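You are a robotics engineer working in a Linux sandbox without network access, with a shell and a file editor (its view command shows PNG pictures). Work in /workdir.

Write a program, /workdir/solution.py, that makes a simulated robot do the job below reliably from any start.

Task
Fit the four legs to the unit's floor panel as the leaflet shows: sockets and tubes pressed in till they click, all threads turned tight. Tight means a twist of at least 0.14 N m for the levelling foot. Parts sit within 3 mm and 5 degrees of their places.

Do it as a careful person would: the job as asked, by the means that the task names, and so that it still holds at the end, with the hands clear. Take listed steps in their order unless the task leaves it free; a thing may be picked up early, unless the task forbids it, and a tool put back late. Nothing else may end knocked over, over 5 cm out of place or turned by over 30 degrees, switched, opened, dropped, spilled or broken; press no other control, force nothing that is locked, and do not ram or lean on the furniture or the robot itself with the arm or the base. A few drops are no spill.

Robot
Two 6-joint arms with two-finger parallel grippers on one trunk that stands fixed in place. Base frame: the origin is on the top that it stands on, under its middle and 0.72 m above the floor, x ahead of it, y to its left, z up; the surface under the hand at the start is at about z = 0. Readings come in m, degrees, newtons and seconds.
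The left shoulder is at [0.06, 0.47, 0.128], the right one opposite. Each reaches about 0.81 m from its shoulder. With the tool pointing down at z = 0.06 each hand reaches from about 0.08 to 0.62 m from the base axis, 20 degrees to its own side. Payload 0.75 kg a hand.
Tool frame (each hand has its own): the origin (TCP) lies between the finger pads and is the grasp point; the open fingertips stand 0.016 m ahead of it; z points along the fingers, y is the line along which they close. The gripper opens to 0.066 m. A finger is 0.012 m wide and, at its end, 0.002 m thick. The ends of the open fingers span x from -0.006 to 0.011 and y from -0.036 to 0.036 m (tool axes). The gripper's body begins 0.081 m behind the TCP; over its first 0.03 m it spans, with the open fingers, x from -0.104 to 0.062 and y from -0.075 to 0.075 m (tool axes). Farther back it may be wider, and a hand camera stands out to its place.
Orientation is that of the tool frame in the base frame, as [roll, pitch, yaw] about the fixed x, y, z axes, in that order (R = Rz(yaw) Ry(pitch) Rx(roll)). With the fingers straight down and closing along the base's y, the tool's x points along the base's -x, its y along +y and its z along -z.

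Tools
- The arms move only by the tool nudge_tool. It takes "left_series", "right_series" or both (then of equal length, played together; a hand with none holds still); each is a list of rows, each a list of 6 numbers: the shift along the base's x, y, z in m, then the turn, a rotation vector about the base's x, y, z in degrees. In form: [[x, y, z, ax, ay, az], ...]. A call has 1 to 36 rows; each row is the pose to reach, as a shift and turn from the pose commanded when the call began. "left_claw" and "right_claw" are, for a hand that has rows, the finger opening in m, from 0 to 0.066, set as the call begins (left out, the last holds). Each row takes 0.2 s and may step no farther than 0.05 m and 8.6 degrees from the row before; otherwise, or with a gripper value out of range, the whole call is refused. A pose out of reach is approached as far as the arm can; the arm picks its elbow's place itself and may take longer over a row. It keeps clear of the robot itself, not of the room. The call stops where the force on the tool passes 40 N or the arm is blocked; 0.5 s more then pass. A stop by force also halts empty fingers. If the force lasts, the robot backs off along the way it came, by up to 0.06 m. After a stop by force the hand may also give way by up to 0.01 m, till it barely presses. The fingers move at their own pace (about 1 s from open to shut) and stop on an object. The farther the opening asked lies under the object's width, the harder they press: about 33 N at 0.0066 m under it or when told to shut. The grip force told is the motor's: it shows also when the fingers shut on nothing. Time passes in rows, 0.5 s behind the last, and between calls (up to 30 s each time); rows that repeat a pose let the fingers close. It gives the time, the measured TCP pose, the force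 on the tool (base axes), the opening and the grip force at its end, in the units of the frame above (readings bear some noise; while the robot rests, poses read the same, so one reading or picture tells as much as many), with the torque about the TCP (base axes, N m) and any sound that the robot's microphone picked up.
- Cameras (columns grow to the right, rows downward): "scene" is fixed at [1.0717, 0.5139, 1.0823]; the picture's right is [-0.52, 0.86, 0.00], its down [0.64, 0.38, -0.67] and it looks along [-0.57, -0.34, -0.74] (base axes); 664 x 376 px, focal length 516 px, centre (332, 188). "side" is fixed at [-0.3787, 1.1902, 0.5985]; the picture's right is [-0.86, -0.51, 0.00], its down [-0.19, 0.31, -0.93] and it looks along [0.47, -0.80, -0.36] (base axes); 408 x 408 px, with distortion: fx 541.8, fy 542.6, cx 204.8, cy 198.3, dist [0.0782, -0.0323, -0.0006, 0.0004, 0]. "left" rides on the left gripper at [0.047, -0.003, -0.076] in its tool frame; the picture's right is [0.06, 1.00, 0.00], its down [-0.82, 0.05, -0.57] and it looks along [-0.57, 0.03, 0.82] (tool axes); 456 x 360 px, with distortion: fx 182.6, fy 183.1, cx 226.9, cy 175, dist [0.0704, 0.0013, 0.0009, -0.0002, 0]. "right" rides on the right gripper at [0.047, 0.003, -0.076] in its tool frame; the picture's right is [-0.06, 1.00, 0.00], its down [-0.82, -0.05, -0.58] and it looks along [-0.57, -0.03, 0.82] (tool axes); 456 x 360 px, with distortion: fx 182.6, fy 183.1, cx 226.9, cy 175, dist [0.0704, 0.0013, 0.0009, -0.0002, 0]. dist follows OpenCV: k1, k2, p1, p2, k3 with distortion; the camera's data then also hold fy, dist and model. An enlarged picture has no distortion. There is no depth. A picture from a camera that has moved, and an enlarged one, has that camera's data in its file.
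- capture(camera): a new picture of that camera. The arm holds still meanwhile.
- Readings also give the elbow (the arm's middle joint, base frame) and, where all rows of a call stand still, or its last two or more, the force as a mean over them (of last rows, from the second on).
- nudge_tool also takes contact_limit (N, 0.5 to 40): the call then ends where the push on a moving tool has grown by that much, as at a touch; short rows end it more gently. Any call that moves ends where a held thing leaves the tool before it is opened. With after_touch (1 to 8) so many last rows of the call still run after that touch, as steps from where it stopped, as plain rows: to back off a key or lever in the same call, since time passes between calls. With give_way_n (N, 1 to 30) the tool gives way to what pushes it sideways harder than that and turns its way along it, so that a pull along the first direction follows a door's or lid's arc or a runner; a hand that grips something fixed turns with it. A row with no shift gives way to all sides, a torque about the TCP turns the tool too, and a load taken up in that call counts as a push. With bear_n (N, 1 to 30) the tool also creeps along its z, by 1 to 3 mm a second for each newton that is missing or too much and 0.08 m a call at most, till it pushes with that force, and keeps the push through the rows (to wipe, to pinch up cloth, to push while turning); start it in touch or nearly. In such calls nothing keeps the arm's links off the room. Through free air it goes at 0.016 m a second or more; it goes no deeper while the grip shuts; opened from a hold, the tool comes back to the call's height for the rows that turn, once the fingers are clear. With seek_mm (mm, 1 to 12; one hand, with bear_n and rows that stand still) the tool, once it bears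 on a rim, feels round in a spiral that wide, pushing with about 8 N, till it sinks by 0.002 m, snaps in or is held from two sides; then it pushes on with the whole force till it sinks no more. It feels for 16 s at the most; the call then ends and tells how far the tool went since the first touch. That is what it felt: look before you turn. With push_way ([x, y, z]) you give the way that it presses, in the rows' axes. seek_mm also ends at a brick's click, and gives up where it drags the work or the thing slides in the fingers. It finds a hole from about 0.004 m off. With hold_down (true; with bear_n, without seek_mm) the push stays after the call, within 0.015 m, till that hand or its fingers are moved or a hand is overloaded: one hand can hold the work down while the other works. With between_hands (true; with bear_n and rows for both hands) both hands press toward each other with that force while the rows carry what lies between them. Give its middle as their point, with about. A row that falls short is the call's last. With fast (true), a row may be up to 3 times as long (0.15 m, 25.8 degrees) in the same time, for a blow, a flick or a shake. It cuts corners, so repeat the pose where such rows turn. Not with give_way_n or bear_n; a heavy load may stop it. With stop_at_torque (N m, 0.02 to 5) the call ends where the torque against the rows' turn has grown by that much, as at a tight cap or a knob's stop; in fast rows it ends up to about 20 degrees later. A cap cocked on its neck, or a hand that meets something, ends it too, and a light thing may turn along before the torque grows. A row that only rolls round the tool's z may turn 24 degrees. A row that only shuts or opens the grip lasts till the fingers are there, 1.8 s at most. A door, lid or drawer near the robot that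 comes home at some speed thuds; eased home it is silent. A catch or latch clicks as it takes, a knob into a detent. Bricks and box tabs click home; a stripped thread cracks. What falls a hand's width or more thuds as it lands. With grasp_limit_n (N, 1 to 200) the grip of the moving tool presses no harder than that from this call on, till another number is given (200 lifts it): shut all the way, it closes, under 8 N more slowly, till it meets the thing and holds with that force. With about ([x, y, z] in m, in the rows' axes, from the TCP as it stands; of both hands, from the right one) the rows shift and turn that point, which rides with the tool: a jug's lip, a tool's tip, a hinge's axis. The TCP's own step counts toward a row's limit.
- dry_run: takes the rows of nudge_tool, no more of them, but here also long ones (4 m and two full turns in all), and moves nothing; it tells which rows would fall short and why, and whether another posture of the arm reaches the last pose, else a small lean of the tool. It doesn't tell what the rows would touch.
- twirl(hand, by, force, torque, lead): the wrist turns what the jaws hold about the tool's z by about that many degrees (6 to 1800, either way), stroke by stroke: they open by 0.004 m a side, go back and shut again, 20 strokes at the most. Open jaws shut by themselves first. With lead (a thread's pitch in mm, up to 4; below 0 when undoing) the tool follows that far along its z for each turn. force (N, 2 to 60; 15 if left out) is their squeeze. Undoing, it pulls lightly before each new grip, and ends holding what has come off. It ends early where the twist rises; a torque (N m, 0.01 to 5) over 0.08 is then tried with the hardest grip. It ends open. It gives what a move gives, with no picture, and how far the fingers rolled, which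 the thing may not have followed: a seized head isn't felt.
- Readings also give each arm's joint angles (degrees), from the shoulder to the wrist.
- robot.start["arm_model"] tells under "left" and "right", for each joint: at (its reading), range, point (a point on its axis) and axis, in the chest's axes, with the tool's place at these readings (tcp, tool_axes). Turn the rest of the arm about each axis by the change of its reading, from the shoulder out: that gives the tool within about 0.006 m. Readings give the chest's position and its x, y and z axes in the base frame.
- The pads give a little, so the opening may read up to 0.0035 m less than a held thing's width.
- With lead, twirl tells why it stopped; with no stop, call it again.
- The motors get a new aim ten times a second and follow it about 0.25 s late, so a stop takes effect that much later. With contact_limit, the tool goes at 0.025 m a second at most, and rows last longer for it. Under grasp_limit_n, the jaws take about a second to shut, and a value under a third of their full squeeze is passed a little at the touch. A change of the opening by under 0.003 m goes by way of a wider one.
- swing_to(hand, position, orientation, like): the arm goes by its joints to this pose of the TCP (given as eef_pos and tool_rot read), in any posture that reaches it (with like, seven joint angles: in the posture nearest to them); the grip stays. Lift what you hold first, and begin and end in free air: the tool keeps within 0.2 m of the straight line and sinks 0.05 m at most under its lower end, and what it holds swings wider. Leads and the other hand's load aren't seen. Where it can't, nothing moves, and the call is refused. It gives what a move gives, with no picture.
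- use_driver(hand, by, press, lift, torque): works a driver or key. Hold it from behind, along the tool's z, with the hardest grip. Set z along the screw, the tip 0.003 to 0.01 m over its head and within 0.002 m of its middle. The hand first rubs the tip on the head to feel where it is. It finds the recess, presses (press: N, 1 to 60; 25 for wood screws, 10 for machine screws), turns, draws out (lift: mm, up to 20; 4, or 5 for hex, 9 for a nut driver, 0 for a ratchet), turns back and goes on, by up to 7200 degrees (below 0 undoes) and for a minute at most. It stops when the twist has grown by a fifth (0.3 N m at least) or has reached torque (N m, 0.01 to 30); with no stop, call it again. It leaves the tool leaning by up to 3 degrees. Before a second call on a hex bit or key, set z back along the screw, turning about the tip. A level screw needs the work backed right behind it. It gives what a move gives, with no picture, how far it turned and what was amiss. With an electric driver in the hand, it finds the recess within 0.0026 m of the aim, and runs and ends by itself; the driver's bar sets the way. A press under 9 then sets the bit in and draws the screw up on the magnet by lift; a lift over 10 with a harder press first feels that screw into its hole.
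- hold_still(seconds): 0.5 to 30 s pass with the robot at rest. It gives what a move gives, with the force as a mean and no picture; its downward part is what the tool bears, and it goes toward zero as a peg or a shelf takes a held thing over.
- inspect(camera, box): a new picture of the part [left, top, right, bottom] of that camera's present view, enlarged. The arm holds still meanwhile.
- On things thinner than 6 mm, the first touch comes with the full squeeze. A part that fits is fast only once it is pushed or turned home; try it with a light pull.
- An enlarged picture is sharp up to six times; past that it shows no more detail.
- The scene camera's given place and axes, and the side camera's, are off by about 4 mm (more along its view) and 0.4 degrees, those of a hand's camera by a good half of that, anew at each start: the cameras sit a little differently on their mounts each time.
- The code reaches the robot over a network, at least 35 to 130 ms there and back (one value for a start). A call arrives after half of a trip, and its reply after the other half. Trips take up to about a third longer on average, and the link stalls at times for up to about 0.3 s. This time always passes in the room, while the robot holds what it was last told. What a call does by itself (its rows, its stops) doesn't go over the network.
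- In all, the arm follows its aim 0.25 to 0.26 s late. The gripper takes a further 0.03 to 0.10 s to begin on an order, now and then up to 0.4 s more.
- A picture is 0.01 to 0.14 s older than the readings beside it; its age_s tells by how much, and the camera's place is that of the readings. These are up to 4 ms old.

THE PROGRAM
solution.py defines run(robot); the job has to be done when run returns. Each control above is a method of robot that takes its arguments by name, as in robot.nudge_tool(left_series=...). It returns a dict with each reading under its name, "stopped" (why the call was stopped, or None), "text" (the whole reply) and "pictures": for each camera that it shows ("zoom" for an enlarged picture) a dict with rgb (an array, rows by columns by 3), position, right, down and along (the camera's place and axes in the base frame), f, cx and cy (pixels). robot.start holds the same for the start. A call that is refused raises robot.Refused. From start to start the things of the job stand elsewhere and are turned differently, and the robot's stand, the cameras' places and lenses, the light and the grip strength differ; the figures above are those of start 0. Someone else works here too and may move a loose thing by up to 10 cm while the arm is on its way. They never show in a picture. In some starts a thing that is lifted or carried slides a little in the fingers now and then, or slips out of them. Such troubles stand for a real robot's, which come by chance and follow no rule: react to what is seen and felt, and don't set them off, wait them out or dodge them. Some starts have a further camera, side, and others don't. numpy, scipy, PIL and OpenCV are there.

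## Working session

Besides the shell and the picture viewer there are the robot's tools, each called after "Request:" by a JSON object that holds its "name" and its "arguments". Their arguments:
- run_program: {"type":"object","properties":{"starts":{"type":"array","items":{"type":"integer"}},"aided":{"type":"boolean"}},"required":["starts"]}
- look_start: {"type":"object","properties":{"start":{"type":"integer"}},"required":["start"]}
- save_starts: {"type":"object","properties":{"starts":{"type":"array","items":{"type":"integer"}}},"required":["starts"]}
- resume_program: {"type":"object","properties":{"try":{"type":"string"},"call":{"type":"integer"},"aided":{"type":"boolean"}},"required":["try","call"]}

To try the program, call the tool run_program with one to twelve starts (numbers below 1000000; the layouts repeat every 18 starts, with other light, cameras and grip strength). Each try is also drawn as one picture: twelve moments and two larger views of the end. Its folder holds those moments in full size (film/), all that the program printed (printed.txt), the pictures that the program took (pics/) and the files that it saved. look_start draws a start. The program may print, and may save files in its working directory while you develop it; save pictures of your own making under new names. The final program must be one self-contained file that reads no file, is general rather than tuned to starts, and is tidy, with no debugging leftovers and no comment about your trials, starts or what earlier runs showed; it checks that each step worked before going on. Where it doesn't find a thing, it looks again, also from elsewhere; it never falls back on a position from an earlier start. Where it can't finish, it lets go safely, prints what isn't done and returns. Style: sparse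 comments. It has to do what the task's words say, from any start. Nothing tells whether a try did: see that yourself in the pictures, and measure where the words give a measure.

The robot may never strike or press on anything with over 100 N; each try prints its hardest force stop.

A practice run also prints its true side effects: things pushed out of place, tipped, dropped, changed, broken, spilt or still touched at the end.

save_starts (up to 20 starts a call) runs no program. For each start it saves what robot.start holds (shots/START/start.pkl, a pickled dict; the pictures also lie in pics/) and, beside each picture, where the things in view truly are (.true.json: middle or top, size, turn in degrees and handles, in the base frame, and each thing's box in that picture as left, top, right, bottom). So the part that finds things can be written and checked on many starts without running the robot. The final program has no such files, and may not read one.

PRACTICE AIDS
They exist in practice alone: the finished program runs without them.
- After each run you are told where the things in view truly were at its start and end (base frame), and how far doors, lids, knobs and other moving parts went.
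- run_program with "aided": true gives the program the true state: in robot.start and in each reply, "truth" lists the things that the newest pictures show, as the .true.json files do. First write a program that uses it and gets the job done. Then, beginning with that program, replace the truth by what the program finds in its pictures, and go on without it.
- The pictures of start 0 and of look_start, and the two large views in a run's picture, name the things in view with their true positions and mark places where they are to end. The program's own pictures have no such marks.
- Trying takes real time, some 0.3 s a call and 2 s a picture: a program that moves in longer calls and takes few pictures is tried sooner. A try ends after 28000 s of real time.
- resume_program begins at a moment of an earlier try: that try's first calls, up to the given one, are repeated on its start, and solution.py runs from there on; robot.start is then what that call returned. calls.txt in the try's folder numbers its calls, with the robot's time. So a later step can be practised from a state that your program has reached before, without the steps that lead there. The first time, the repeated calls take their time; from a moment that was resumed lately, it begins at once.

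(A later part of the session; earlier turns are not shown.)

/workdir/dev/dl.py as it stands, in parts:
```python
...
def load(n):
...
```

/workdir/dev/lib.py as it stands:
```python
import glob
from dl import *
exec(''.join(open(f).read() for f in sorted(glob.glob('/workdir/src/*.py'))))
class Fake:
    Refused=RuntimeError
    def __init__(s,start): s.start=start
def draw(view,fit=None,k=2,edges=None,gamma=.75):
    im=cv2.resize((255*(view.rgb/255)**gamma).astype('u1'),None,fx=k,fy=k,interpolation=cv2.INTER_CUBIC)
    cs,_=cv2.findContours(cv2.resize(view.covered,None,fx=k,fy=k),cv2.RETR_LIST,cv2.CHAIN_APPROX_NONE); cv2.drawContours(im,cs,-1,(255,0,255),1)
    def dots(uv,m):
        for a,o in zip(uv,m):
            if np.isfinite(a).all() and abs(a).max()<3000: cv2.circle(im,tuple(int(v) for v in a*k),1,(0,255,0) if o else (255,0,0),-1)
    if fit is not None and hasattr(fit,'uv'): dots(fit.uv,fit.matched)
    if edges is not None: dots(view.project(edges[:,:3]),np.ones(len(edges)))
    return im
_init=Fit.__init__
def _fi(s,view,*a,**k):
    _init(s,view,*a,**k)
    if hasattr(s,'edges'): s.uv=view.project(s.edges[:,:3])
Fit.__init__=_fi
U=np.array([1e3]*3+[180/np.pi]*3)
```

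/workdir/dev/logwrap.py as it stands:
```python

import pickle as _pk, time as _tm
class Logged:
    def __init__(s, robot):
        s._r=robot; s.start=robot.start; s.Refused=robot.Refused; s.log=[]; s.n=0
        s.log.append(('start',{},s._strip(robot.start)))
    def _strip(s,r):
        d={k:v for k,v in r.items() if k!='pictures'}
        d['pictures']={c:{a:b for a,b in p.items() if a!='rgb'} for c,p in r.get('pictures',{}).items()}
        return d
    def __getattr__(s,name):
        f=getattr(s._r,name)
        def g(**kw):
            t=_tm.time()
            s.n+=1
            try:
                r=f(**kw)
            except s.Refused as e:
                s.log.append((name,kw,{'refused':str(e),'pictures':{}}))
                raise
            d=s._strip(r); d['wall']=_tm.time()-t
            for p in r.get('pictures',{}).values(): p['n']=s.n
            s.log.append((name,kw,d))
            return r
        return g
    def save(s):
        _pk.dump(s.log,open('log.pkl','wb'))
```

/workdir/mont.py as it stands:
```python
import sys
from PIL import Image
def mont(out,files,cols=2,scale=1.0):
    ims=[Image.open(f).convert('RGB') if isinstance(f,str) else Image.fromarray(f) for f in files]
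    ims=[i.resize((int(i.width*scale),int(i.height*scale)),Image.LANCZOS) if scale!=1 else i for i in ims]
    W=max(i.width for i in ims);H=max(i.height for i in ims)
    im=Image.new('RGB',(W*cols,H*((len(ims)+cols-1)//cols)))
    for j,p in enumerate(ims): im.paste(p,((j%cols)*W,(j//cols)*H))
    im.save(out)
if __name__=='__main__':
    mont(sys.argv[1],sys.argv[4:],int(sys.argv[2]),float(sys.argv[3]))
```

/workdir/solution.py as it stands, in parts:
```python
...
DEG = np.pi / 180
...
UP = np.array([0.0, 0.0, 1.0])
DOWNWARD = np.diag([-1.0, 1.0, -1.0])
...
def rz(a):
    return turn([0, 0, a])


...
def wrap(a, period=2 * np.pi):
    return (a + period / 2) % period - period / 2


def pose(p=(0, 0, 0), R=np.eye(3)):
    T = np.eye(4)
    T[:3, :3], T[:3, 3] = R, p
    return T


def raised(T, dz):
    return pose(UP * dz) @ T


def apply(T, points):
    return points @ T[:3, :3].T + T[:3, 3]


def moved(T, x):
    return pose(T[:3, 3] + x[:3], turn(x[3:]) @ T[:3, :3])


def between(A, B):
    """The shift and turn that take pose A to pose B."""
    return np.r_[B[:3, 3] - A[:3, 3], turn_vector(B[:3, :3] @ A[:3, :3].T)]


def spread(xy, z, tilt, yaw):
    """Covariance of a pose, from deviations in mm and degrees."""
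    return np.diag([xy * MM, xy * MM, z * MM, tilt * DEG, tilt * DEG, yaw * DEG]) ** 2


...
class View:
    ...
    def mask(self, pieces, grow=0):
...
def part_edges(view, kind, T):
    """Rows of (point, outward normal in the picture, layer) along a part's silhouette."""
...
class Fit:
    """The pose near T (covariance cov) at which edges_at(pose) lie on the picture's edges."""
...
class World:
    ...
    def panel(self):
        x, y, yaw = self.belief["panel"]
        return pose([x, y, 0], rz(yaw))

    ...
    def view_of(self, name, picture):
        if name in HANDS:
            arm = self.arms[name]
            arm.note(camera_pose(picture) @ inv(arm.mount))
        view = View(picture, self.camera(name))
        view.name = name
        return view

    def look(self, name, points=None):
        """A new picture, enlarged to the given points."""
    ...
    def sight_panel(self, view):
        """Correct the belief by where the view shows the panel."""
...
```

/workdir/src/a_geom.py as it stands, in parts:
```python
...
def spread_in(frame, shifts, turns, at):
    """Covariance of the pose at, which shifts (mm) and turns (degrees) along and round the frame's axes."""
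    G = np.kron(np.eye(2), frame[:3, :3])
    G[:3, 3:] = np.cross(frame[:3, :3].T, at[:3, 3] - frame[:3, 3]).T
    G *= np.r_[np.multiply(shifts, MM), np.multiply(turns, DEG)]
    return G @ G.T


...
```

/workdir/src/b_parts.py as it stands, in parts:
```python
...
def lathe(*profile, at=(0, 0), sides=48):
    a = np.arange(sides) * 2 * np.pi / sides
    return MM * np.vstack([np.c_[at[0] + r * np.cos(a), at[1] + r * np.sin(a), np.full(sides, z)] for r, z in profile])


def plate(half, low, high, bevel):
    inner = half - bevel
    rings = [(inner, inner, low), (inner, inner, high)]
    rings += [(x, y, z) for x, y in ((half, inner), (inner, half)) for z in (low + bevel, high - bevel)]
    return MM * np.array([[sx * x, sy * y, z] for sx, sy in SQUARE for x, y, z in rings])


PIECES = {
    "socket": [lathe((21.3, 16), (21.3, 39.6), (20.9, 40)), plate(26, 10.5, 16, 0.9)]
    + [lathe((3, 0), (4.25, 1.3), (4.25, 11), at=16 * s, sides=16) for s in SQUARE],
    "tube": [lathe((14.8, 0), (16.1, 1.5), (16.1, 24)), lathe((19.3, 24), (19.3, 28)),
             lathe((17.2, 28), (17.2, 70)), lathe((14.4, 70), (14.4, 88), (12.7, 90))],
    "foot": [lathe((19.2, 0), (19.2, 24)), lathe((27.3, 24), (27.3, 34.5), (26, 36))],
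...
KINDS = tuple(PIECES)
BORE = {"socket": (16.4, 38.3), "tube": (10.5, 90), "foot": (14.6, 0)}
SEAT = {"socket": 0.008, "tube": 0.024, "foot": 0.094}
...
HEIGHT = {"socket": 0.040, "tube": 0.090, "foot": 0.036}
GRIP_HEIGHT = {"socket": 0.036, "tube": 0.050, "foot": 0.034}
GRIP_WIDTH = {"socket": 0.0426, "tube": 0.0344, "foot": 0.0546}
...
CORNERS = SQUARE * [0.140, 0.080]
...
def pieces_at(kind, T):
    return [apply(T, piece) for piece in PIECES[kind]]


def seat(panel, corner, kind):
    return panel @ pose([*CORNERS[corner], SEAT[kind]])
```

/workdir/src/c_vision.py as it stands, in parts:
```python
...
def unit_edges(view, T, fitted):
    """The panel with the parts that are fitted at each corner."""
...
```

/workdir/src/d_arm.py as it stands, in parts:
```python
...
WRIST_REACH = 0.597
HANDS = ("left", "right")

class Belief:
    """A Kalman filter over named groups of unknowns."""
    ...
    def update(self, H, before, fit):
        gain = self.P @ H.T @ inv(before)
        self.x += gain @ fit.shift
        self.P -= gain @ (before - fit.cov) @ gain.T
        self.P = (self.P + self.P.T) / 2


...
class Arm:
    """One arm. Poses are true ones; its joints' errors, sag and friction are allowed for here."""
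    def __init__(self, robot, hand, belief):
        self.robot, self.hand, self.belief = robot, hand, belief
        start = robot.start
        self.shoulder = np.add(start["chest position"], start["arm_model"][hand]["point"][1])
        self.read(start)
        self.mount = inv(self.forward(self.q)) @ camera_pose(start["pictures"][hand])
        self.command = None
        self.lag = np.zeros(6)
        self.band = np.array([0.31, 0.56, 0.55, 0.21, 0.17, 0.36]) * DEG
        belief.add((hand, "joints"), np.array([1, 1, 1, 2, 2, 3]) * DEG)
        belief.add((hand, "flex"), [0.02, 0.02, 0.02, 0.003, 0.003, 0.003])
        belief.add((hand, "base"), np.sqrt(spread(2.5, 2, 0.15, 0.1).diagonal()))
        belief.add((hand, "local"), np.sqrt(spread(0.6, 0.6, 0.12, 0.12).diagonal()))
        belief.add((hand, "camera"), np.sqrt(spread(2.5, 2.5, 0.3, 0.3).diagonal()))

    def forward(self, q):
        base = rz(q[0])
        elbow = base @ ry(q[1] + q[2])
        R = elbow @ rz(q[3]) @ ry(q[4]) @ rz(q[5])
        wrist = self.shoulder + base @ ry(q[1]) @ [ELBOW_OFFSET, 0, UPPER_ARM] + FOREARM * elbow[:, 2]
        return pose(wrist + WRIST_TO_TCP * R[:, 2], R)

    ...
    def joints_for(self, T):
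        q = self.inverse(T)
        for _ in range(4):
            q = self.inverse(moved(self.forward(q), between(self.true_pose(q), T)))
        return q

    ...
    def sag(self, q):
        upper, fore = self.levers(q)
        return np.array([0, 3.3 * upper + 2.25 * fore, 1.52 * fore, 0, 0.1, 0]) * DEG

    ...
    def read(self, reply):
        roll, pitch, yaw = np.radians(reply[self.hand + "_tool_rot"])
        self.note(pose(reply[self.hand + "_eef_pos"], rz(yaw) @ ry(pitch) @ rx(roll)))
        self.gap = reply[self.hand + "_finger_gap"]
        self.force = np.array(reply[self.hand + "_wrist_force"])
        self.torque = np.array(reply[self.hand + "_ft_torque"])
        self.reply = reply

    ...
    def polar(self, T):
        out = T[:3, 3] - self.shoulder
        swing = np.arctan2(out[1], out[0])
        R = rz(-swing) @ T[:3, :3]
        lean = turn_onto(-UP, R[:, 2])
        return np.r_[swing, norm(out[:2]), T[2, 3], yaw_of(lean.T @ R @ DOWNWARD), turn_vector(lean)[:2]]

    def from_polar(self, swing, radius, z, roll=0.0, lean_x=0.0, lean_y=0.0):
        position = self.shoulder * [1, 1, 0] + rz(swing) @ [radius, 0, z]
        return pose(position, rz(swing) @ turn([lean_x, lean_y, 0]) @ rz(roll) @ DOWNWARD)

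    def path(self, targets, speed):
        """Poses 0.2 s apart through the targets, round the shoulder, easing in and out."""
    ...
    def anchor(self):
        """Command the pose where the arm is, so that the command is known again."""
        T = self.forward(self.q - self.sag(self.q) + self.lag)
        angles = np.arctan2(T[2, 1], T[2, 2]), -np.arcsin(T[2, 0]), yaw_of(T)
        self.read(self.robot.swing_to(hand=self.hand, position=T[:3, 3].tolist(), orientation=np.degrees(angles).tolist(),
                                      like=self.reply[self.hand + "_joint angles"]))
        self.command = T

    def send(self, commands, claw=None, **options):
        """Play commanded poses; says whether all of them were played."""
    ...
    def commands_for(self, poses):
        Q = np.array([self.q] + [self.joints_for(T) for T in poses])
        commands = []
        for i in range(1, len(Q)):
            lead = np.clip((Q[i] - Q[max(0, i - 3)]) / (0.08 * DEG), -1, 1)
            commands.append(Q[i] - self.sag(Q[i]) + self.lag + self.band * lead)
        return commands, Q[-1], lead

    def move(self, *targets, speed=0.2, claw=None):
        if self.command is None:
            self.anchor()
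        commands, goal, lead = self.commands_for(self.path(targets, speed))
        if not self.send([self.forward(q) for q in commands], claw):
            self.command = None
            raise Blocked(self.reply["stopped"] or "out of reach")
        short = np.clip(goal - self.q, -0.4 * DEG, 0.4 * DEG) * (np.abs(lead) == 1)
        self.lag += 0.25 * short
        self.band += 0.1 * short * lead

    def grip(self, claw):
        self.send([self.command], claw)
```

```bash
cd /workdir && python3 - <<'E'
p='src/b_parts.py'; s=open(p).read()
s=s.replace("lathe((21.3, 16), (21.3, 39.6), (20.9, 40)), plate(26, 10.5, 16, 0.9)","lathe((21.5, 15), (21.5, 39.6), (21.1, 40)), plate(25.8, 10, 15.6, 1)")
s=s.replace("""lathe((14.8, 0), (16.1, 1.5), (16.1, 24)), lathe((19.3, 24), (19.3, 28)),
             lathe((17.2, 28), (17.2, 70)), lathe((14.4, 70), (14.4, 88), (12.7, 90))""","""lathe((14.8, 0), (16.2, 1.5), (16.2, 24.4)), lathe((19.1, 24.4), (19.1, 28)),
             lathe((17.2, 28), (17.2, 70.4)), lathe((14.6, 70), (14.6, 88), (12.7, 90))""")
s=s.replace('"socket": (16.4, 38.3), "tube": (10.5, 90)','"socket": (16.9, 38.2), "tube": (10.9, 89.8)')
s=s.replace('{"socket": 0.036, "tube": 0.050, "foot": 0.034}','{"socket": 0.0345, "tube": 0.047, "foot": 0.034}')
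open(p,'w').write(s)
p='src/d_arm.py'; s=open(p).read()
s=s.replace('HANDS = ("left", "right")','STIFFNESS = np.array([60, 240, 230, 25, 80, 10])\nHANDS = ("left", "right")')
s=s.replace('''    def grip(self, claw):''','''    def bear(self, target, force, rows=8, **options):
        """Go straight to the target while the push on what is met there grows to the given force."""
        start, way = self.T, between(self.T, target)
        shares = np.r_[np.arange(1, rows + 1) / rows, 1, 1]
        poses = [moved(start, way * share) for share in shares]
        ahead = self.joints_for(moved(target, np.r_[0.004 * force / norm(force), 0, 0, 0])) - self.joints_for(target)
        commands = []
        for T, share in zip(poses, shares):
            q = self.joints_for(T)
            levers = np.array([self.forward(q + 1e-4 * e)[:3, 3] - self.forward(q)[:3, 3] for e in np.eye(6)]) / 1e-4
            wind_up = levers @ (self.push + share * (force - self.push)) / STIFFNESS
            commands.append(self.forward(q - self.sag(q) + self.lag + self.band * np.clip(ahead / (0.08 * DEG), -1, 1) + wind_up))
        self.push = force
        return self.send(commands, **options)

    def grip(self, claw):''')
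s=s.replace("        self.lag = np.zeros(6)\n","        self.lag, self.push = np.zeros(6), np.zeros(3)\n")
s=s.replace("        commands, goal, lead = self.commands_for(self.path(targets, speed))\n","        self.push = np.zeros(3)\n        commands, goal, lead = self.commands_for(self.path(targets, speed))\n")
open(p,'w').write(s)
E
cat >> dev/logwrap.py <<'E'

def checkpoint(W,tag):
    r=W.robot
    for o in (W,*W.arms.values()): o.robot=None
    _pk.dump(dict(W={k:v for k,v in W.__dict__.items() if k not in('arms','belief')},belief=W.belief.__dict__,arms={h:{k:v for k,v in a.__dict__.items() if k!='belief'} for h,a in W.arms.items()}),open('ck_%d.pkl'%r.n,'wb'))
    for o in (W,*W.arms.values()): o.robot=r
    print('CHECKPOINT',tag,r.n)
def restore(robot,path):
    d=_pk.load(open(path,'rb')); W=World.__new__(World); W.__dict__.update(d['W']); W.belief=Belief(); W.belief.__dict__.update(d['belief']); W.arms={}
    for h,v in d['arms'].items():
        a=W.arms[h]=Arm.__new__(Arm); a.__dict__.update(v); a.belief=W.belief; a.robot=robot
    W.robot=robot
    return W
np.set_printoptions(precision=2,suppress=True,linewidth=170)
U=np.array([1e3]*3+[180/np.pi]*3)
def extra(r): return [l for l in r['text'].split('\n') if not l.startswith(('time','left_','right_','chest','stops so')) and 'joints allow' not in l]
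E
cat > dev/e4.py <<'E'
def main(robot):
    TR=robot.start['truth']; pan=TR[0]
    W=World(robot); W.belief['panel'][:]=[*pan['centre'][:2],pan['yaw']*DEG]
    P0=W.panel
    for c,p in robot.start['pictures'].items(): W.sight_panel(W.view_of(c,p))
    a=W.arms['left']; b=W.arms['right']
    b.move(b.from_polar(0,.25,.25))
    down=lambda p,yaw:pose(p,rz(yaw*DEG)@DOWNWARD)
    for p,yaw in(([.17,.05,.17],-10),([.35,.18,.18],-110),([.25,.12,.12],-60)):
        a.move(down(p,yaw)); f=W.sight_panel(W.look('left')); print('cal',f.found,f.surprise)
    box=lambda T,r:T[:3,3]+r*np.array([[x,y,z] for x in(-1,1) for y in(-1,1) for z in(-1,1)])
    a.move(raised(a.T,.06))
    for kind,t in zip(('socket','tube','foot'),TR[1:4]):
        Tp=W.panel@inv(P0)@pose([*t['centre'][:2],0],rz(t['yaw']*DEG))
        sw=a.polar(Tp)[0]/DEG
        yaw=sw+wrap(t['yaw']-sw,90) if kind=='socket' else sw
        a.move(raised(a.T,.19-a.T[2,3]),down(Tp[:3,3]+[0,0,.19],yaw),down(Tp[:3,3]+[0,0,HEIGHT[kind]+.03],yaw),claw=.066)
        v=W.look('left',box(raised(Tp,HEIGHT[kind]/2),.04))
        f=Fit(v,lambda T:part_edges(v,kind,T),Tp,spread(4,1,.2,3)); print(robot.n,kind,'table fit',f.shift*U,f.found,f.support)
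        Tp=f.T
        G=down(Tp[:3,3]+[0,0,GRIP_HEIGHT[kind]],yaw)@pose([-.002,0,0])
        a.move(raised(G,.02),G,speed=.08); print('at grasp',between(G,a.T)*U)
        a.grip(0); print('closed',a.gap,a.reply['left_finger_force'],between(G,a.T)*U,extra(a.reply),a.reply['time'])
        held=inv(a.T)@Tp
        corner=min(range(4),key=lambda i:norm(apply(W.panel,np.r_[CORNERS[i],0])-a.shoulder))
        k=min(range(4),key=lambda k:abs(a.polar(seat(W.panel,corner,kind)@pose(R=rz(k*np.pi/2))@inv(held))[3]))
        goal=lambda:seat(W.panel,corner,kind)@pose(R=rz(k*np.pi/2))
        depth={'socket':.010,'tube':.024,'foot':.02}[kind]
        H=raised(goal()@inv(held),depth+.012)@pose([-.04,0,0])
        a.move(raised(a.T,.19-a.T[2,3]),raised(H,.19-H[2,3]),H)
        v=W.look('left'); fm=v.covered.copy()
        T=a.T@held
        f=Fit(v,lambda T:part_edges(v,kind,T),T,spread_in(a.T@pose([0,0,.008]),[2.5,.5,2.5],[1.5,5,3],T)); print(robot.n,kind,'held fit',f.shift*U,f.found,f.support,np.sqrt(f.cov.diagonal())*U)
        v.covered=fm|v.mask(pieces_at(kind,f.T),3)
        f=W.sight_panel(v); print(robot.n,'panel',f.found,f.support,f.surprise,f.shift*U)
        v=W.look('left',np.vstack([box(pose(p),.004) for p in np.vstack(pieces_at(kind,T))[::7]]))
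        f=Fit(v,lambda T:part_edges(v,kind,T),T,spread_in(a.T@pose([0,0,.008]),[2.5,.5,2.5],[1.5,5,3],T)); print(robot.n,kind,'held fit',f.shift*U,f.found,f.support,np.sqrt(f.cov.diagonal())*U)
        held=inv(a.T)@f.T; print('   held',held[:3,3]*1e3,held[:3,2]*57.3)
        H=raised(goal()@inv(held),depth+.003); a.move(raised(H,.009),H,speed=.06); print('   err',between(H,a.T)*U,a.force)
        W.look('left'); checkpoint(W,kind)
        steps={'socket':[(.008,3),(.006,6),(.004,10),(.002,14),(0,18),(0,21),(0,24),(0,27),(0,30),(0,33)],'tube':[(.02,2),(.015,3),(.01,4),(.007,6),(.004,10),(.002,14),(0,18),(0,21),(0,24),(0,27),(0,30),(0,33)],'foot':[(.017,2),(.014,3),(.012,4)]}[kind]
        for h,F in steps:
            ok=a.bear(raised(goal()@inv(held),h),-UP*F,rows=3)
            print(robot.n,'push',h,F,between(goal(),a.T@held)*U,a.force,a.torque,a.gap,a.reply['stopped'],extra(a.reply))
            if not ok or 'heard' in a.reply['text']: break
        W.look('left'); W.look('side',box(raised(goal(),.04),.06)); checkpoint(W,kind+' pressed')
        if kind=='foot':
            for i in range(4):
                r=robot.twirl(hand='left',by=900,torque=0.2,lead=3); a.read(r); print(robot.n,r['time'],extra(r),between(goal(),a.T@held)*U,a.gap)
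                r2=robot.capture(camera='left'); print([t for t in r2['truth'] if norm(np.array(t['centre'][:2])-goal()[:2,3])<.05][-1:])
                if 'stopped' in r['text']: break
            a.anchor()
        elif not ok: a.anchor()
        else: a.bear(a.T,-UP*.1,rows=3); print('relaxed',between(goal(),a.T@held)*U,a.force)
        a.grip(.066); a.move(raised(a.T,.08)); W.fitted[corner]+=1
        r=robot.capture(camera='left'); print([t for t in r['truth'] if norm(np.array(t['centre'][:2])-goal()[:2,3])<.05][-1:])
        W.look('side',box(raised(goal(),.02),.05))
def run(robot):
    robot=Logged(robot)
    try: main(robot)
    finally: robot.save()
E
cat src/*.py dev/logwrap.py dev/e4.py > solution.py; python3 -c "import solution"; head -20 runs/005_start17/calls.txt | cut -c1-150
```

```text
1 1.3 s swing_to
2 4.2 s nudge_tool
3 5.0 s swing_to
4 7.1 s nudge_tool
5 7.3 s capture
6 11.4 s nudge_tool
7 11.6 s capture
8 14.2 s nudge_tool
9 14.4 s capture
10 16.4 s nudge_tool
11 17.2 s nudge_tool
12 18.1 s nudge_tool
13 18.2 s capture
14 19.3 s nudge_tool
15 20.1 s nudge_tool
16 20.2 s capture
17 21.3 s nudge_tool
18 22.2 s nudge_tool
19 22.3 s capture
20 23.6 s nudge_tool
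```

Request:
{"name": "run_program", "arguments": {"starts": [17], "aided": true}}

```text
start 17: the program ran to its end; ended at 124 s after 72 calls; force stops 2, the hardest at 44 N; side effects: none; picture: runs/006_start17/film.png
truly, at the start (base frame, m): unit floor panel middle [0.315, -0.01, 0.009], turned -90.0 degrees; leg socket middle [0.387, 0.296, 0.02], turned -161.0 degrees; leg tube middle [0.496, 0.375, 0.045], turned -131.0 degrees; levelling foot middle [0.17, 0.256, 0.018], turned -18.0 degrees; leg socket middle [0.313, -0.364, 0.02], turned -73.0 degrees; leg tube middle [0.457, -0.284, 0.045], turned -69.0 degrees; levelling foot middle [0.216, -0.374, 0.018], turned -76.0 degrees; leg socket middle [0.395, 0.403, 0.02], turned 108.0 degrees; leg tube middle [0.265, 0.417, 0.045], turned 60.0 degrees; levelling foot middle [0.285, 0.267, 0.018], turned 47.0 degrees; leg socket middle [0.17, -0.281, 0.02], turned 94.0 degrees; leg tube middle [0.42, -0.387, 0.045], turned -111.0 degrees; levelling foot middle [0.291, -0.274, 0.018], turned 40.0 degrees; leaflet middle [0.616, -0.062, 0.092], turned -91.0 degrees; spoon rest middle [0.327, -0.488, 0.025], turned 0.0 degrees; spoon rest middle [0.419, -0.488, 0.025], turned 0.0 degrees
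truly, at the end (base frame, m): unit floor panel middle [0.315, -0.01, 0.009], turned -90.0 degrees; leg socket middle [0.229, 0.134, 0.038], turned 171.0 degrees; leg tube middle [0.253, 0.249, 0.019], turned 31.0 degrees; levelling foot middle [0.24, 0.125, 0.079], turned -130.0 degrees; leg socket middle [0.313, -0.364, 0.02], turned -73.0 degrees; leg tube middle [0.457, -0.284, 0.045], turned -69.0 degrees; levelling foot middle [0.216, -0.374, 0.018], turned -76.0 degrees; leg socket middle [0.395, 0.403, 0.02], turned 108.0 degrees; leg tube middle [0.265, 0.417, 0.045], turned 60.0 degrees; levelling foot middle [0.289, 0.274, 0.018], turned 46.0 degrees; leg socket middle [0.17, -0.281, 0.02], turned 94.0 degrees; leg tube middle [0.42, -0.387, 0.045], turned -111.0 degrees; levelling foot middle [0.291, -0.274, 0.018], turned 40.0 degrees; spoon rest middle [0.327, -0.488, 0.025], turned 0.0 degrees; spoon rest middle [0.235, -0.488, 0.025], turned 0.0 degrees; cross divider middle [0.315, -0.56, 0.027], turned 0.0 degrees
5 0.6919060052219321 0.6105487355059022 [ 0.18 -0.26 -0.17 -0.06  0.02  0.  ]
39 tube held fit [-1.95  0.24 -0.58  0.23 -0.48  1.15] 112 0.8 [0.06 0.06 0.03 0.04 0.05 1.66]
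   held [ 1.68  0.05 45.9 ] [  0.21  -0.33 -57.3 ]
   err [ 0.18 -1.45  7.15 -0.59 -0.26 -0.  ] [ 2.  -4.   7.4]
CHECKPOINT tube 41
42 push 0.02 2 [ 3.29 -5.52 33.82 -1.53 -0.83 -0.03] [-1.1  1.5 26.4] [ 0.37  0.3  -0.07] 0.0335 None []
43 push 0.015 3 [ 4.75 -8.04 33.94 -2.12 -1.45 -0.24] [ 0.3  1.3 34. ] [ 0.55  0.28 -0.11] 0.0335 None []
44 push 0.01 4 [ 4.65 -8.67 34.35 -2.39 -1.58 -0.25] [-0.5  1.8  0.9] [-0.08  0.03 -0.07] 0.0335 stopped in row 5 (left hand): the force on the tool passed its limit at 44 N (the readings are from after the stop); the commanded pose is now the measured one ['stopped in row 5 (left hand): the force on the tool passed its limit at 44 N (the readings are from after the stop); the commanded pose is now the measured one']
CHECKPOINT tube pressed 46
[{'name': 'leg tube', 'centre': [0.241, 0.125, 0.103], 'size': [0.039, 0.039, 0.09], 'yaw': 177.0, 'tilt': 0, 'foot_top_z': [0.058, 0.148]}]
53 foot table fit [-0.53 -0.05 -0.18  0.08 -0.   -0.32] 155 0.8288770053475936
at grasp [-0.15  0.2  -1.09  0.13  0.02  0.06]
closed 0.0535 28.1 [ 0.05  0.3  -1.89  0.31  0.11  0.06] [] 72.3
57 foot held fit [-2.12  1.11 -7.33 -0.93  0.97 -0.55] 29 0.19863013698630136 [0.69 0.87 0.43 1.82 1.31 1.69]
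57 panel 307 0.6227180527383367 0.7086610908480772 [ 0.34 -0.22  0.03 -0.04 -0.1   0.02]
58 foot held fit [-2.09  2.49 -5.72  0.22 -0.39 -0.92] 16 0.11267605633802817 [1.   0.88 0.32 1.94 2.16 2.24]
   held [ 4.79  0.17 37.72] [  0.45  -0.43 -57.3 ]
   err [-0.73  0.13 -1.23  0.12 -0.01  0.04] [ 4.5 -7.   0.8]
CHECKPOINT foot 60
61 push 0.017 2 [-0.65  0.29 15.27  0.12 -0.01  0.01] [ 0.9 -1.   2.7] [ 0.06  0.13 -0.01] 0.0535 None []
62 push 0.014 3 [-0.52  0.52 10.88  0.19 -0.07 -0.01] [ 0.2 -0.4  2.1] [0.06 0.13 0.03] 0.0535 None []
63 push 0.012 4 [-0.97  1.04  7.31  0.67  0.3  -0.01] [ 0.8 -0.7  1.7] [0.05 0.01 0.1 ] 0.0535 None []
CHECKPOINT foot pressed 65
66 119.9 ['fingers rolled: 170.0', 'strokes: 2', 'stopped: the grip shut on nothing'] [-4.06  0.74 -0.3   0.62 -0.29  9.94] 0.0
[{'name': 'levelling foot', 'centre': [0.24, 0.125, 0.079], 'size': [0.055, 0.055, 0.036], 'yaw': -130.0, 'tilt': 90, 'foot_top_z': [0.04, 0.118]}]
[{'name': 'levelling foot', 'centre': [0.24, 0.125, 0.079], 'size': [0.055, 0.055, 0.036], 'yaw': -130.0, 'tilt': 90, 'foot_top_z': [0.04, 0.118]}]
```

```bash
cd /workdir && head -32 runs/006_start17/printed.txt | cut -c1-260; cd runs/006_start17/pics; ls *.png | tr '\n' ' '; python3 /workdir/mont.py /tmp/m1.png 4 1.0 $(ls *.png | sed -n 8,23p)
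```

```text
cal 225 1.3962197958696478
cal 374 1.1318398073471405
cal 315 0.728781418829106
12 socket table fit [-1.08 -0.65 -0.17 -0.04  0.05  0.32] 292 0.9831649831649831
at grasp [-0.32 -0.04  0.12 -0.12 -0.04 -0.22]
closed 0.0418 27.7 [-1.02 -0.76 -0.97 -0.09 -0.15  0.18] [] 22.2
16 socket held fit [-1.22 -1.13 -0.38 -0.17 -0.15  0.03] 201 1.0 [0.09 0.07 0.08 0.16 0.2  0.17]
16 panel 190 1.0 0.5198387298963508 [ 0.24 -0.35 -0.03  0.03 -0.02  0.02]
17 socket held fit [-1.54 -0.84 -0.25 -0.38 -0.2   0.03] 212 1.0 [0.06 0.05 0.05 0.1  0.12 0.11]
   held [ 1.37 -0.17 33.53] [  0.25  -0.05 -57.3 ]
   err [ 1.07 -0.35  1.88 -0.47 -0.16 -0.16] [ 2.2 -5.5 -0.2]
CHECKPOINT socket 19
20 push 0.008 3 [ 0.59  1.09  9.57 -0.08 -0.05 -0.18] [-0.7  0.1 14. ] [ 0.18  0.04 -0.01] 0.0418 None []
21 push 0.006 6 [ 0.69  1.03  9.47 -0.18 -0.05 -0.18] [-0.6  0.6 17.9] [ 0.23  0.07 -0.01] 0.0418 None []
22 push 0.004 10 [ 0.69  0.6   8.68 -0.18 -0.25 -0.18] [ 0.2  1.1 23.9] [ 0.28  0.22 -0.07] 0.0418 None []
23 push 0.002 14 [ 0.78  0.45  8.57 -0.28 -0.25 -0.19] [-1.   3.4 30.3] [ 0.31  0.26 -0.02] 0.0418 None []
24 push 0 18 [ 0.93  0.18  8.58 -0.38 -0.35 -0.19] [-2.2  4.4 38.5] [ 0.47  0.29 -0.01] 0.0418 None []
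25 push 0 21 [ 0.94 -0.02  8.78 -0.38 -0.35 -0.19] [-0.7  1.6 -0.6] [-0.14  0.01 -0.04] 0.0418 stopped in row 5 (left hand): the force on the tool passed its limit at 42 N (the readings are from after the stop); the commanded pose is now the measured one ['sto
CHECKPOINT socket pressed 27
[{'name': 'leg socket', 'centre': [0.229, 0.132, 0.038], 'size': [0.052, 0.052, 0.04], 'yaw': 177.0, 'tilt': 0, 'foot_top_z': [0.018, 0.058]}]
34 tube table fit [-1.16 -0.11 -0.04 -0.06 -0.08  0.96] 220 0.9090909090909091
at grasp [-0.87 -1.14 -0.13  0.11 -0.08  0.08]
closed 0.0335 28.2 [-1.27 -1.24 -1.13  0.11 -0.08  0.08] [] 50.5
38 tube held fit [-1.33 -0.18 -0.21  0.1  -0.57  0.66] 128 0.9142857142857143 [0.09 0.08 0.05 0.07 0.07 2.16]
38 panel 265 0.6919060052219321 0.6105487355059022 [ 0.18 -0.26 -0.17 -0.06  0.02  0.  ]
39 tube held fit [-1.95  0.24 -0.58  0.23 -0.48  1.15] 112 0.8 [0.06 0.06 0.03 0.04 0.05 1.66]
   held [ 1.68  0.05 45.9 ] [  0.21  -0.33 -57.3 ]
   err [ 0.18 -1.45  7.15 -0.59 -0.26 -0.  ] [ 2.  -4.   7.4]
CHECKPOINT tube 41
42 push 0.02 2 [ 3.29 -5.52 33.82 -1.53 -0.83 -0.03] [-1.1  1.5 26.4] [ 0.37  0.3  -0.07] 0.0335 None []
43 push 0.015 3 [ 4.75 -8.04 33.94 -2.12 -1.45 -0.24] [ 0.3  1.3 34. ] [ 0.55  0.28 -0.11] 0.0335 None []
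44 push 0.01 4 [ 4.65 -8.67 34.35 -2.39 -1.58 -0.25] [-0.5  1.8  0.9] [-0.08  0.03 -0.07] 0.0335 stopped in row 5 (left hand): the force on the tool passed its limit at 44 N (the readings are from after the stop); the commanded pose is now the measured one ['s
000_left.png 000_right.png 000_scene.png 000_side.png 006_left.png 009_left.png 011_left.png 015_zoom.png 020_left.png 021_zoom.png 023_left.png 032_left.png 033_zoom.png 037_left.png 038_zoom.png 041_zoom.png 046_left.png 047_zoom.png 049_left.png 054_left.png 055_zoom.png 060_left.png 061_zoom.png 063_zoom.png 068_left.png 069_zoom.png 072_left.png 077_left.png 078_zoom.png 081_left.png 085_left.png 086_zoom.png 
```

View /tmp/m1.png

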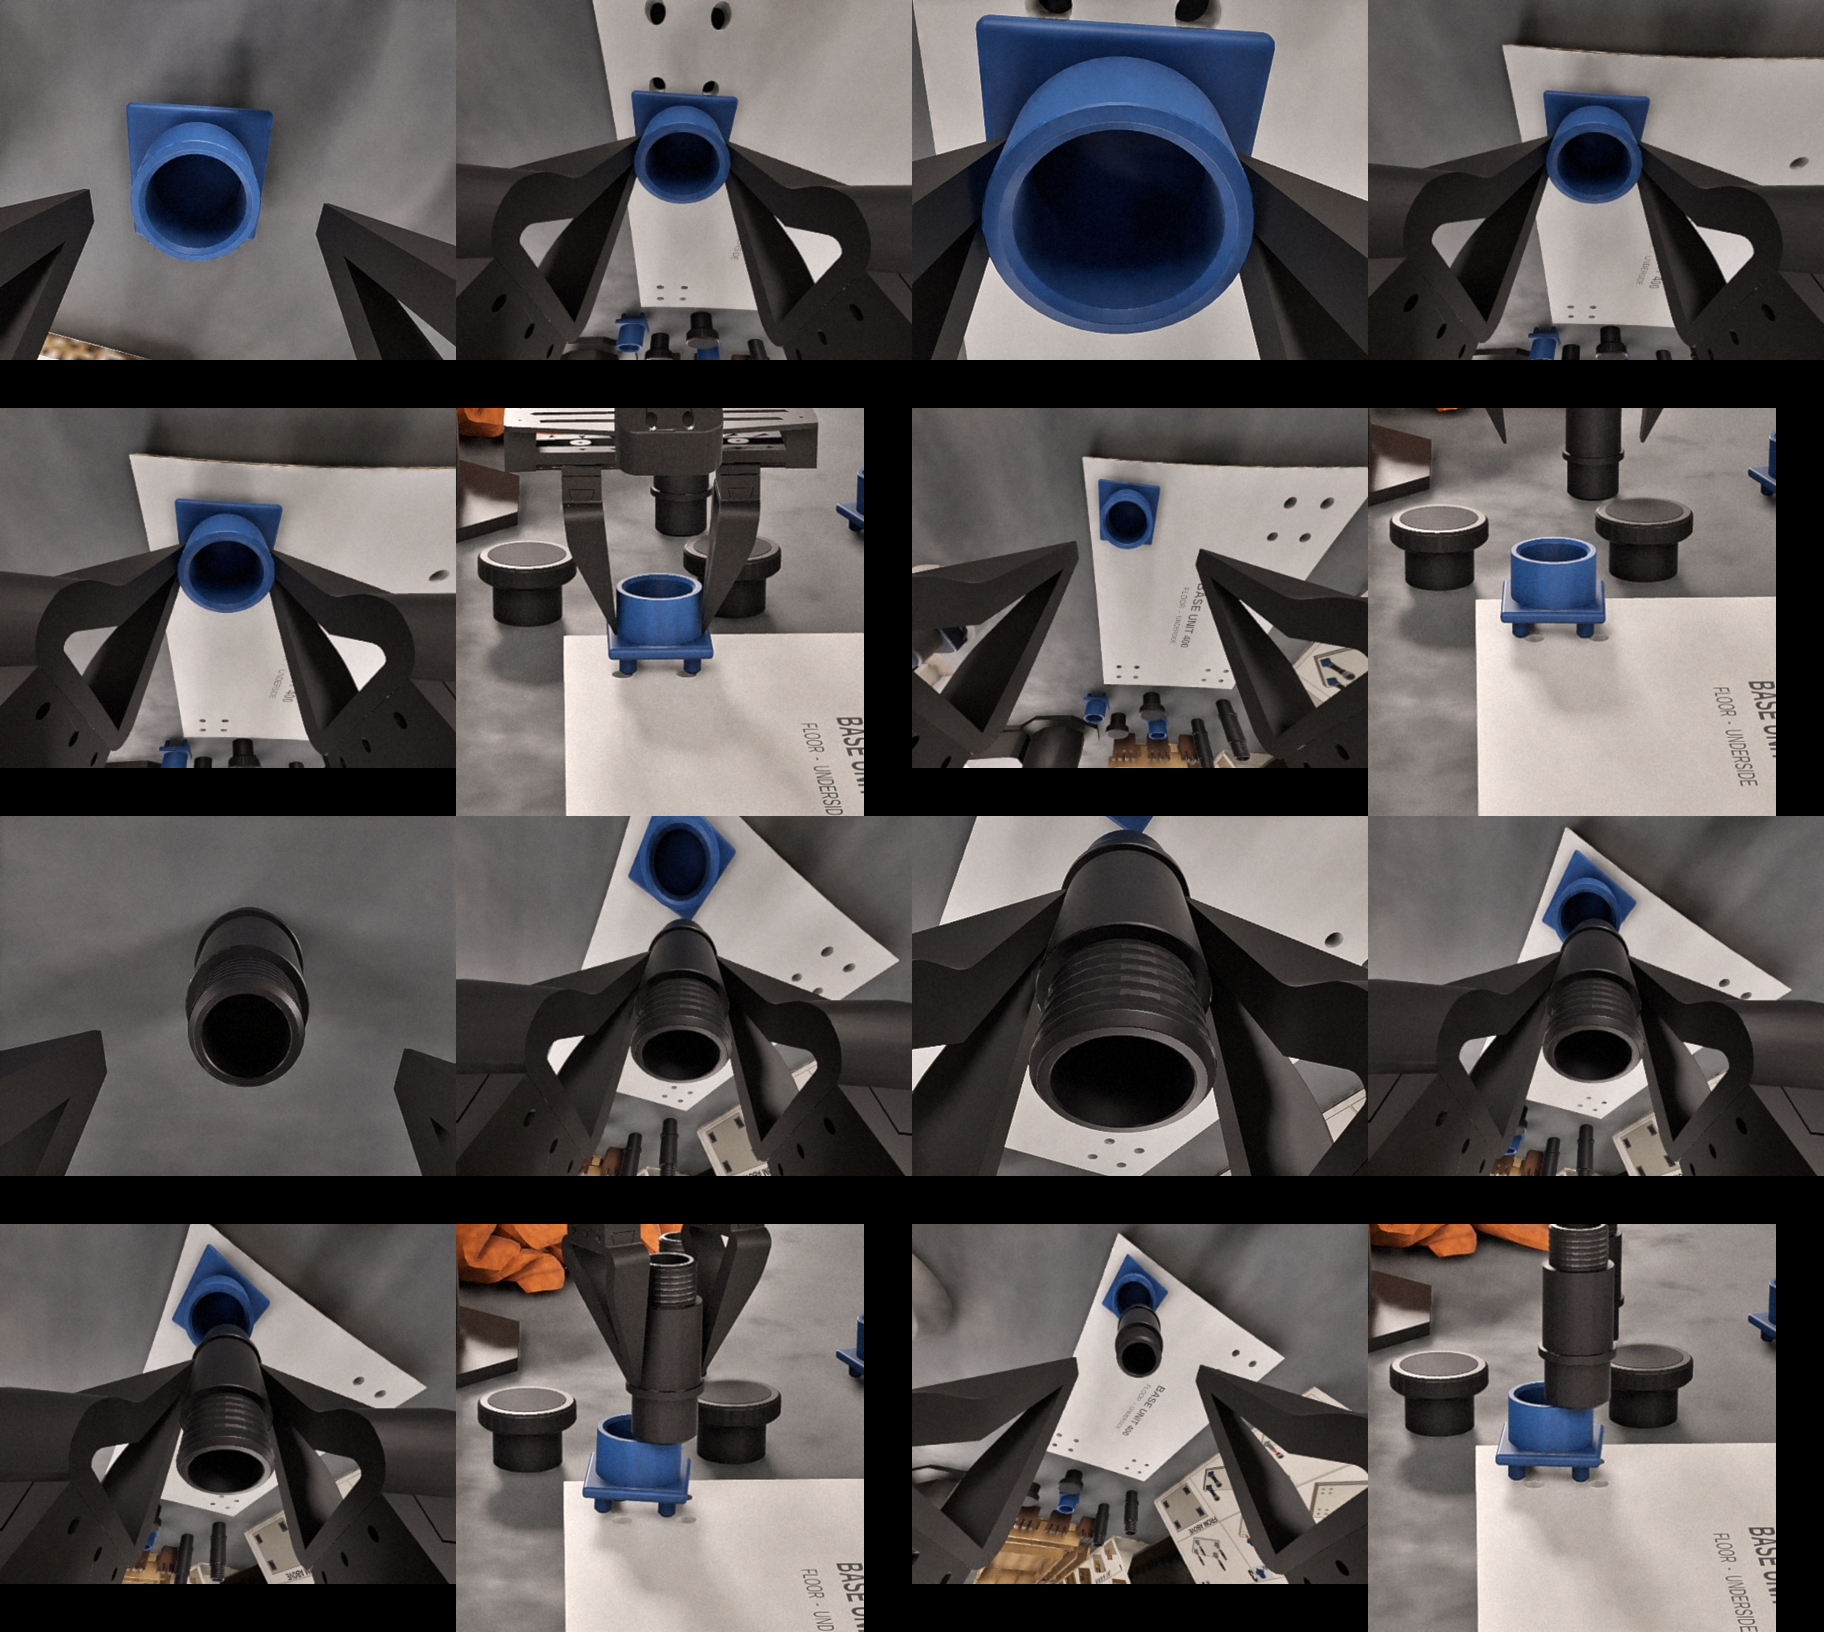

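```bash
cd /workdir/dev && cat > rp6.py <<'E'
from lib import *
L=load(6); TR=L[0][2]['truth']; pan=TR[0]
W=World(Fake(L[0][2])); W.belief['panel'][:]=[*pan['centre'][:2],pan['yaw']*DEG]
a=W.arms['left']
for c,p in L[0][2]['pictures'].items(): W.sight_panel(W.view_of(c,p))
ims=[]
for i,(name,kw,r) in enumerate(L[:28]):
    if name=="nudge_tool": a.read(r)
    if name in('capture','inspect'):
        v=W.view_of(kw['camera'],list(r['pictures'].values())[0])
        if i>=16:
            T=a.T@pose([0,0,.034],DOWNWARD)
            g=Fit(v,lambda T:part_edges(v,'socket',T),T,spread(3,3,3,3)); v.covered|=v.mask(pieces_at('socket',g.T),3)
            f=Fit(v,lambda T:unit_edges(v,T,[0]*4),W.panel,spread(3,1,.3,.3))
            print(i,kw,'held',between(T,g.T)*U,'\n   panel',between(seat(W.panel,2,'socket'),seat(f.T,2,'socket'))*U,f.found,f.support,'\n   rel',between(seat(f.T,2,'socket'),g.T)*U,'tool',a.T[:3,3]*1e3,a.q/DEG)
            im=draw(v,f,2); ims.append(cv2.resize(im,(912,720)))
        if name=='capture' and i<=16: f=W.sight_panel(v)
Image.fromarray(np.vstack([np.hstack([ims[0],ims[2]]),np.hstack(ims[3:5])])).save('/tmp/f.png')
E
python3 rp6.py
```

```text
16 {'camera': 'left'} held [-0.07   1.326  0.098 -0.047  0.016  0.013] 
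   panel [ 0.204 -0.397  0.062  0.044 -0.03   0.014] 190 1.0 
   rel [  0.142 -40.25   21.963   0.035  -0.1    -0.007] tool [238.427  89.603  63.927] [-64.439  18.042  97.905  -1.214  64.204  25.728]
17 {'camera': 'left', 'box': [153, 85, 315, 213]} held [-0.175  1.366  0.476 -0.256 -0.054  0.016] 
   panel [-0.039 -0.033 -0.176 -0.004 -0.074  0.024] 12 1.0 
   rel [  0.186 -40.211  22.34   -0.136  -0.104  -0.021] tool [238.236  89.855  63.688] [-64.438  18.055  97.907  -1.215  64.199  25.724]
19 {'camera': 'left'} held [-0.154  1.405  0.253  0.015  0.012 -0.006] 
   panel [-0.111  0.279 -0.521 -0.125 -0.016  0.034] 208 0.9585253456221198 
   rel [ 3.033  0.607 15.224  0.081  0.01  -0.196] tool [241.051 131.05   56.45 ] [-61.366  12.732 107.553  -1.409  59.755  29.019]
26 {'camera': 'left'} held [-0.196  1.6    1.259  0.09   0.123  0.069] 
   panel [-0.03   0.245 -0.17  -0.03   0.023  0.021] 202 0.9439252336448598 
   rel [ 2.945  1.434 10.187  0.184 -0.075 -0.18 ] tool [240.994 131.575  50.758] [-61.438  13.219 108.093  -1.178  58.761  28.898]
27 {'camera': 'side', 'box': [180, 159, 248, 227]} held [-0.04   4.763 -0.138 -1.935  0.294  0.267] 
   panel [ 0.048  0.79  -0.115 -0.064 -0.066  0.018] 32 1.0 
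   rel [ 3.023  4.052  8.734 -1.808  0.181  0.024] tool [240.994 131.575  50.758] [-61.438  13.219 108.093  -1.178  58.761  28.898]
```

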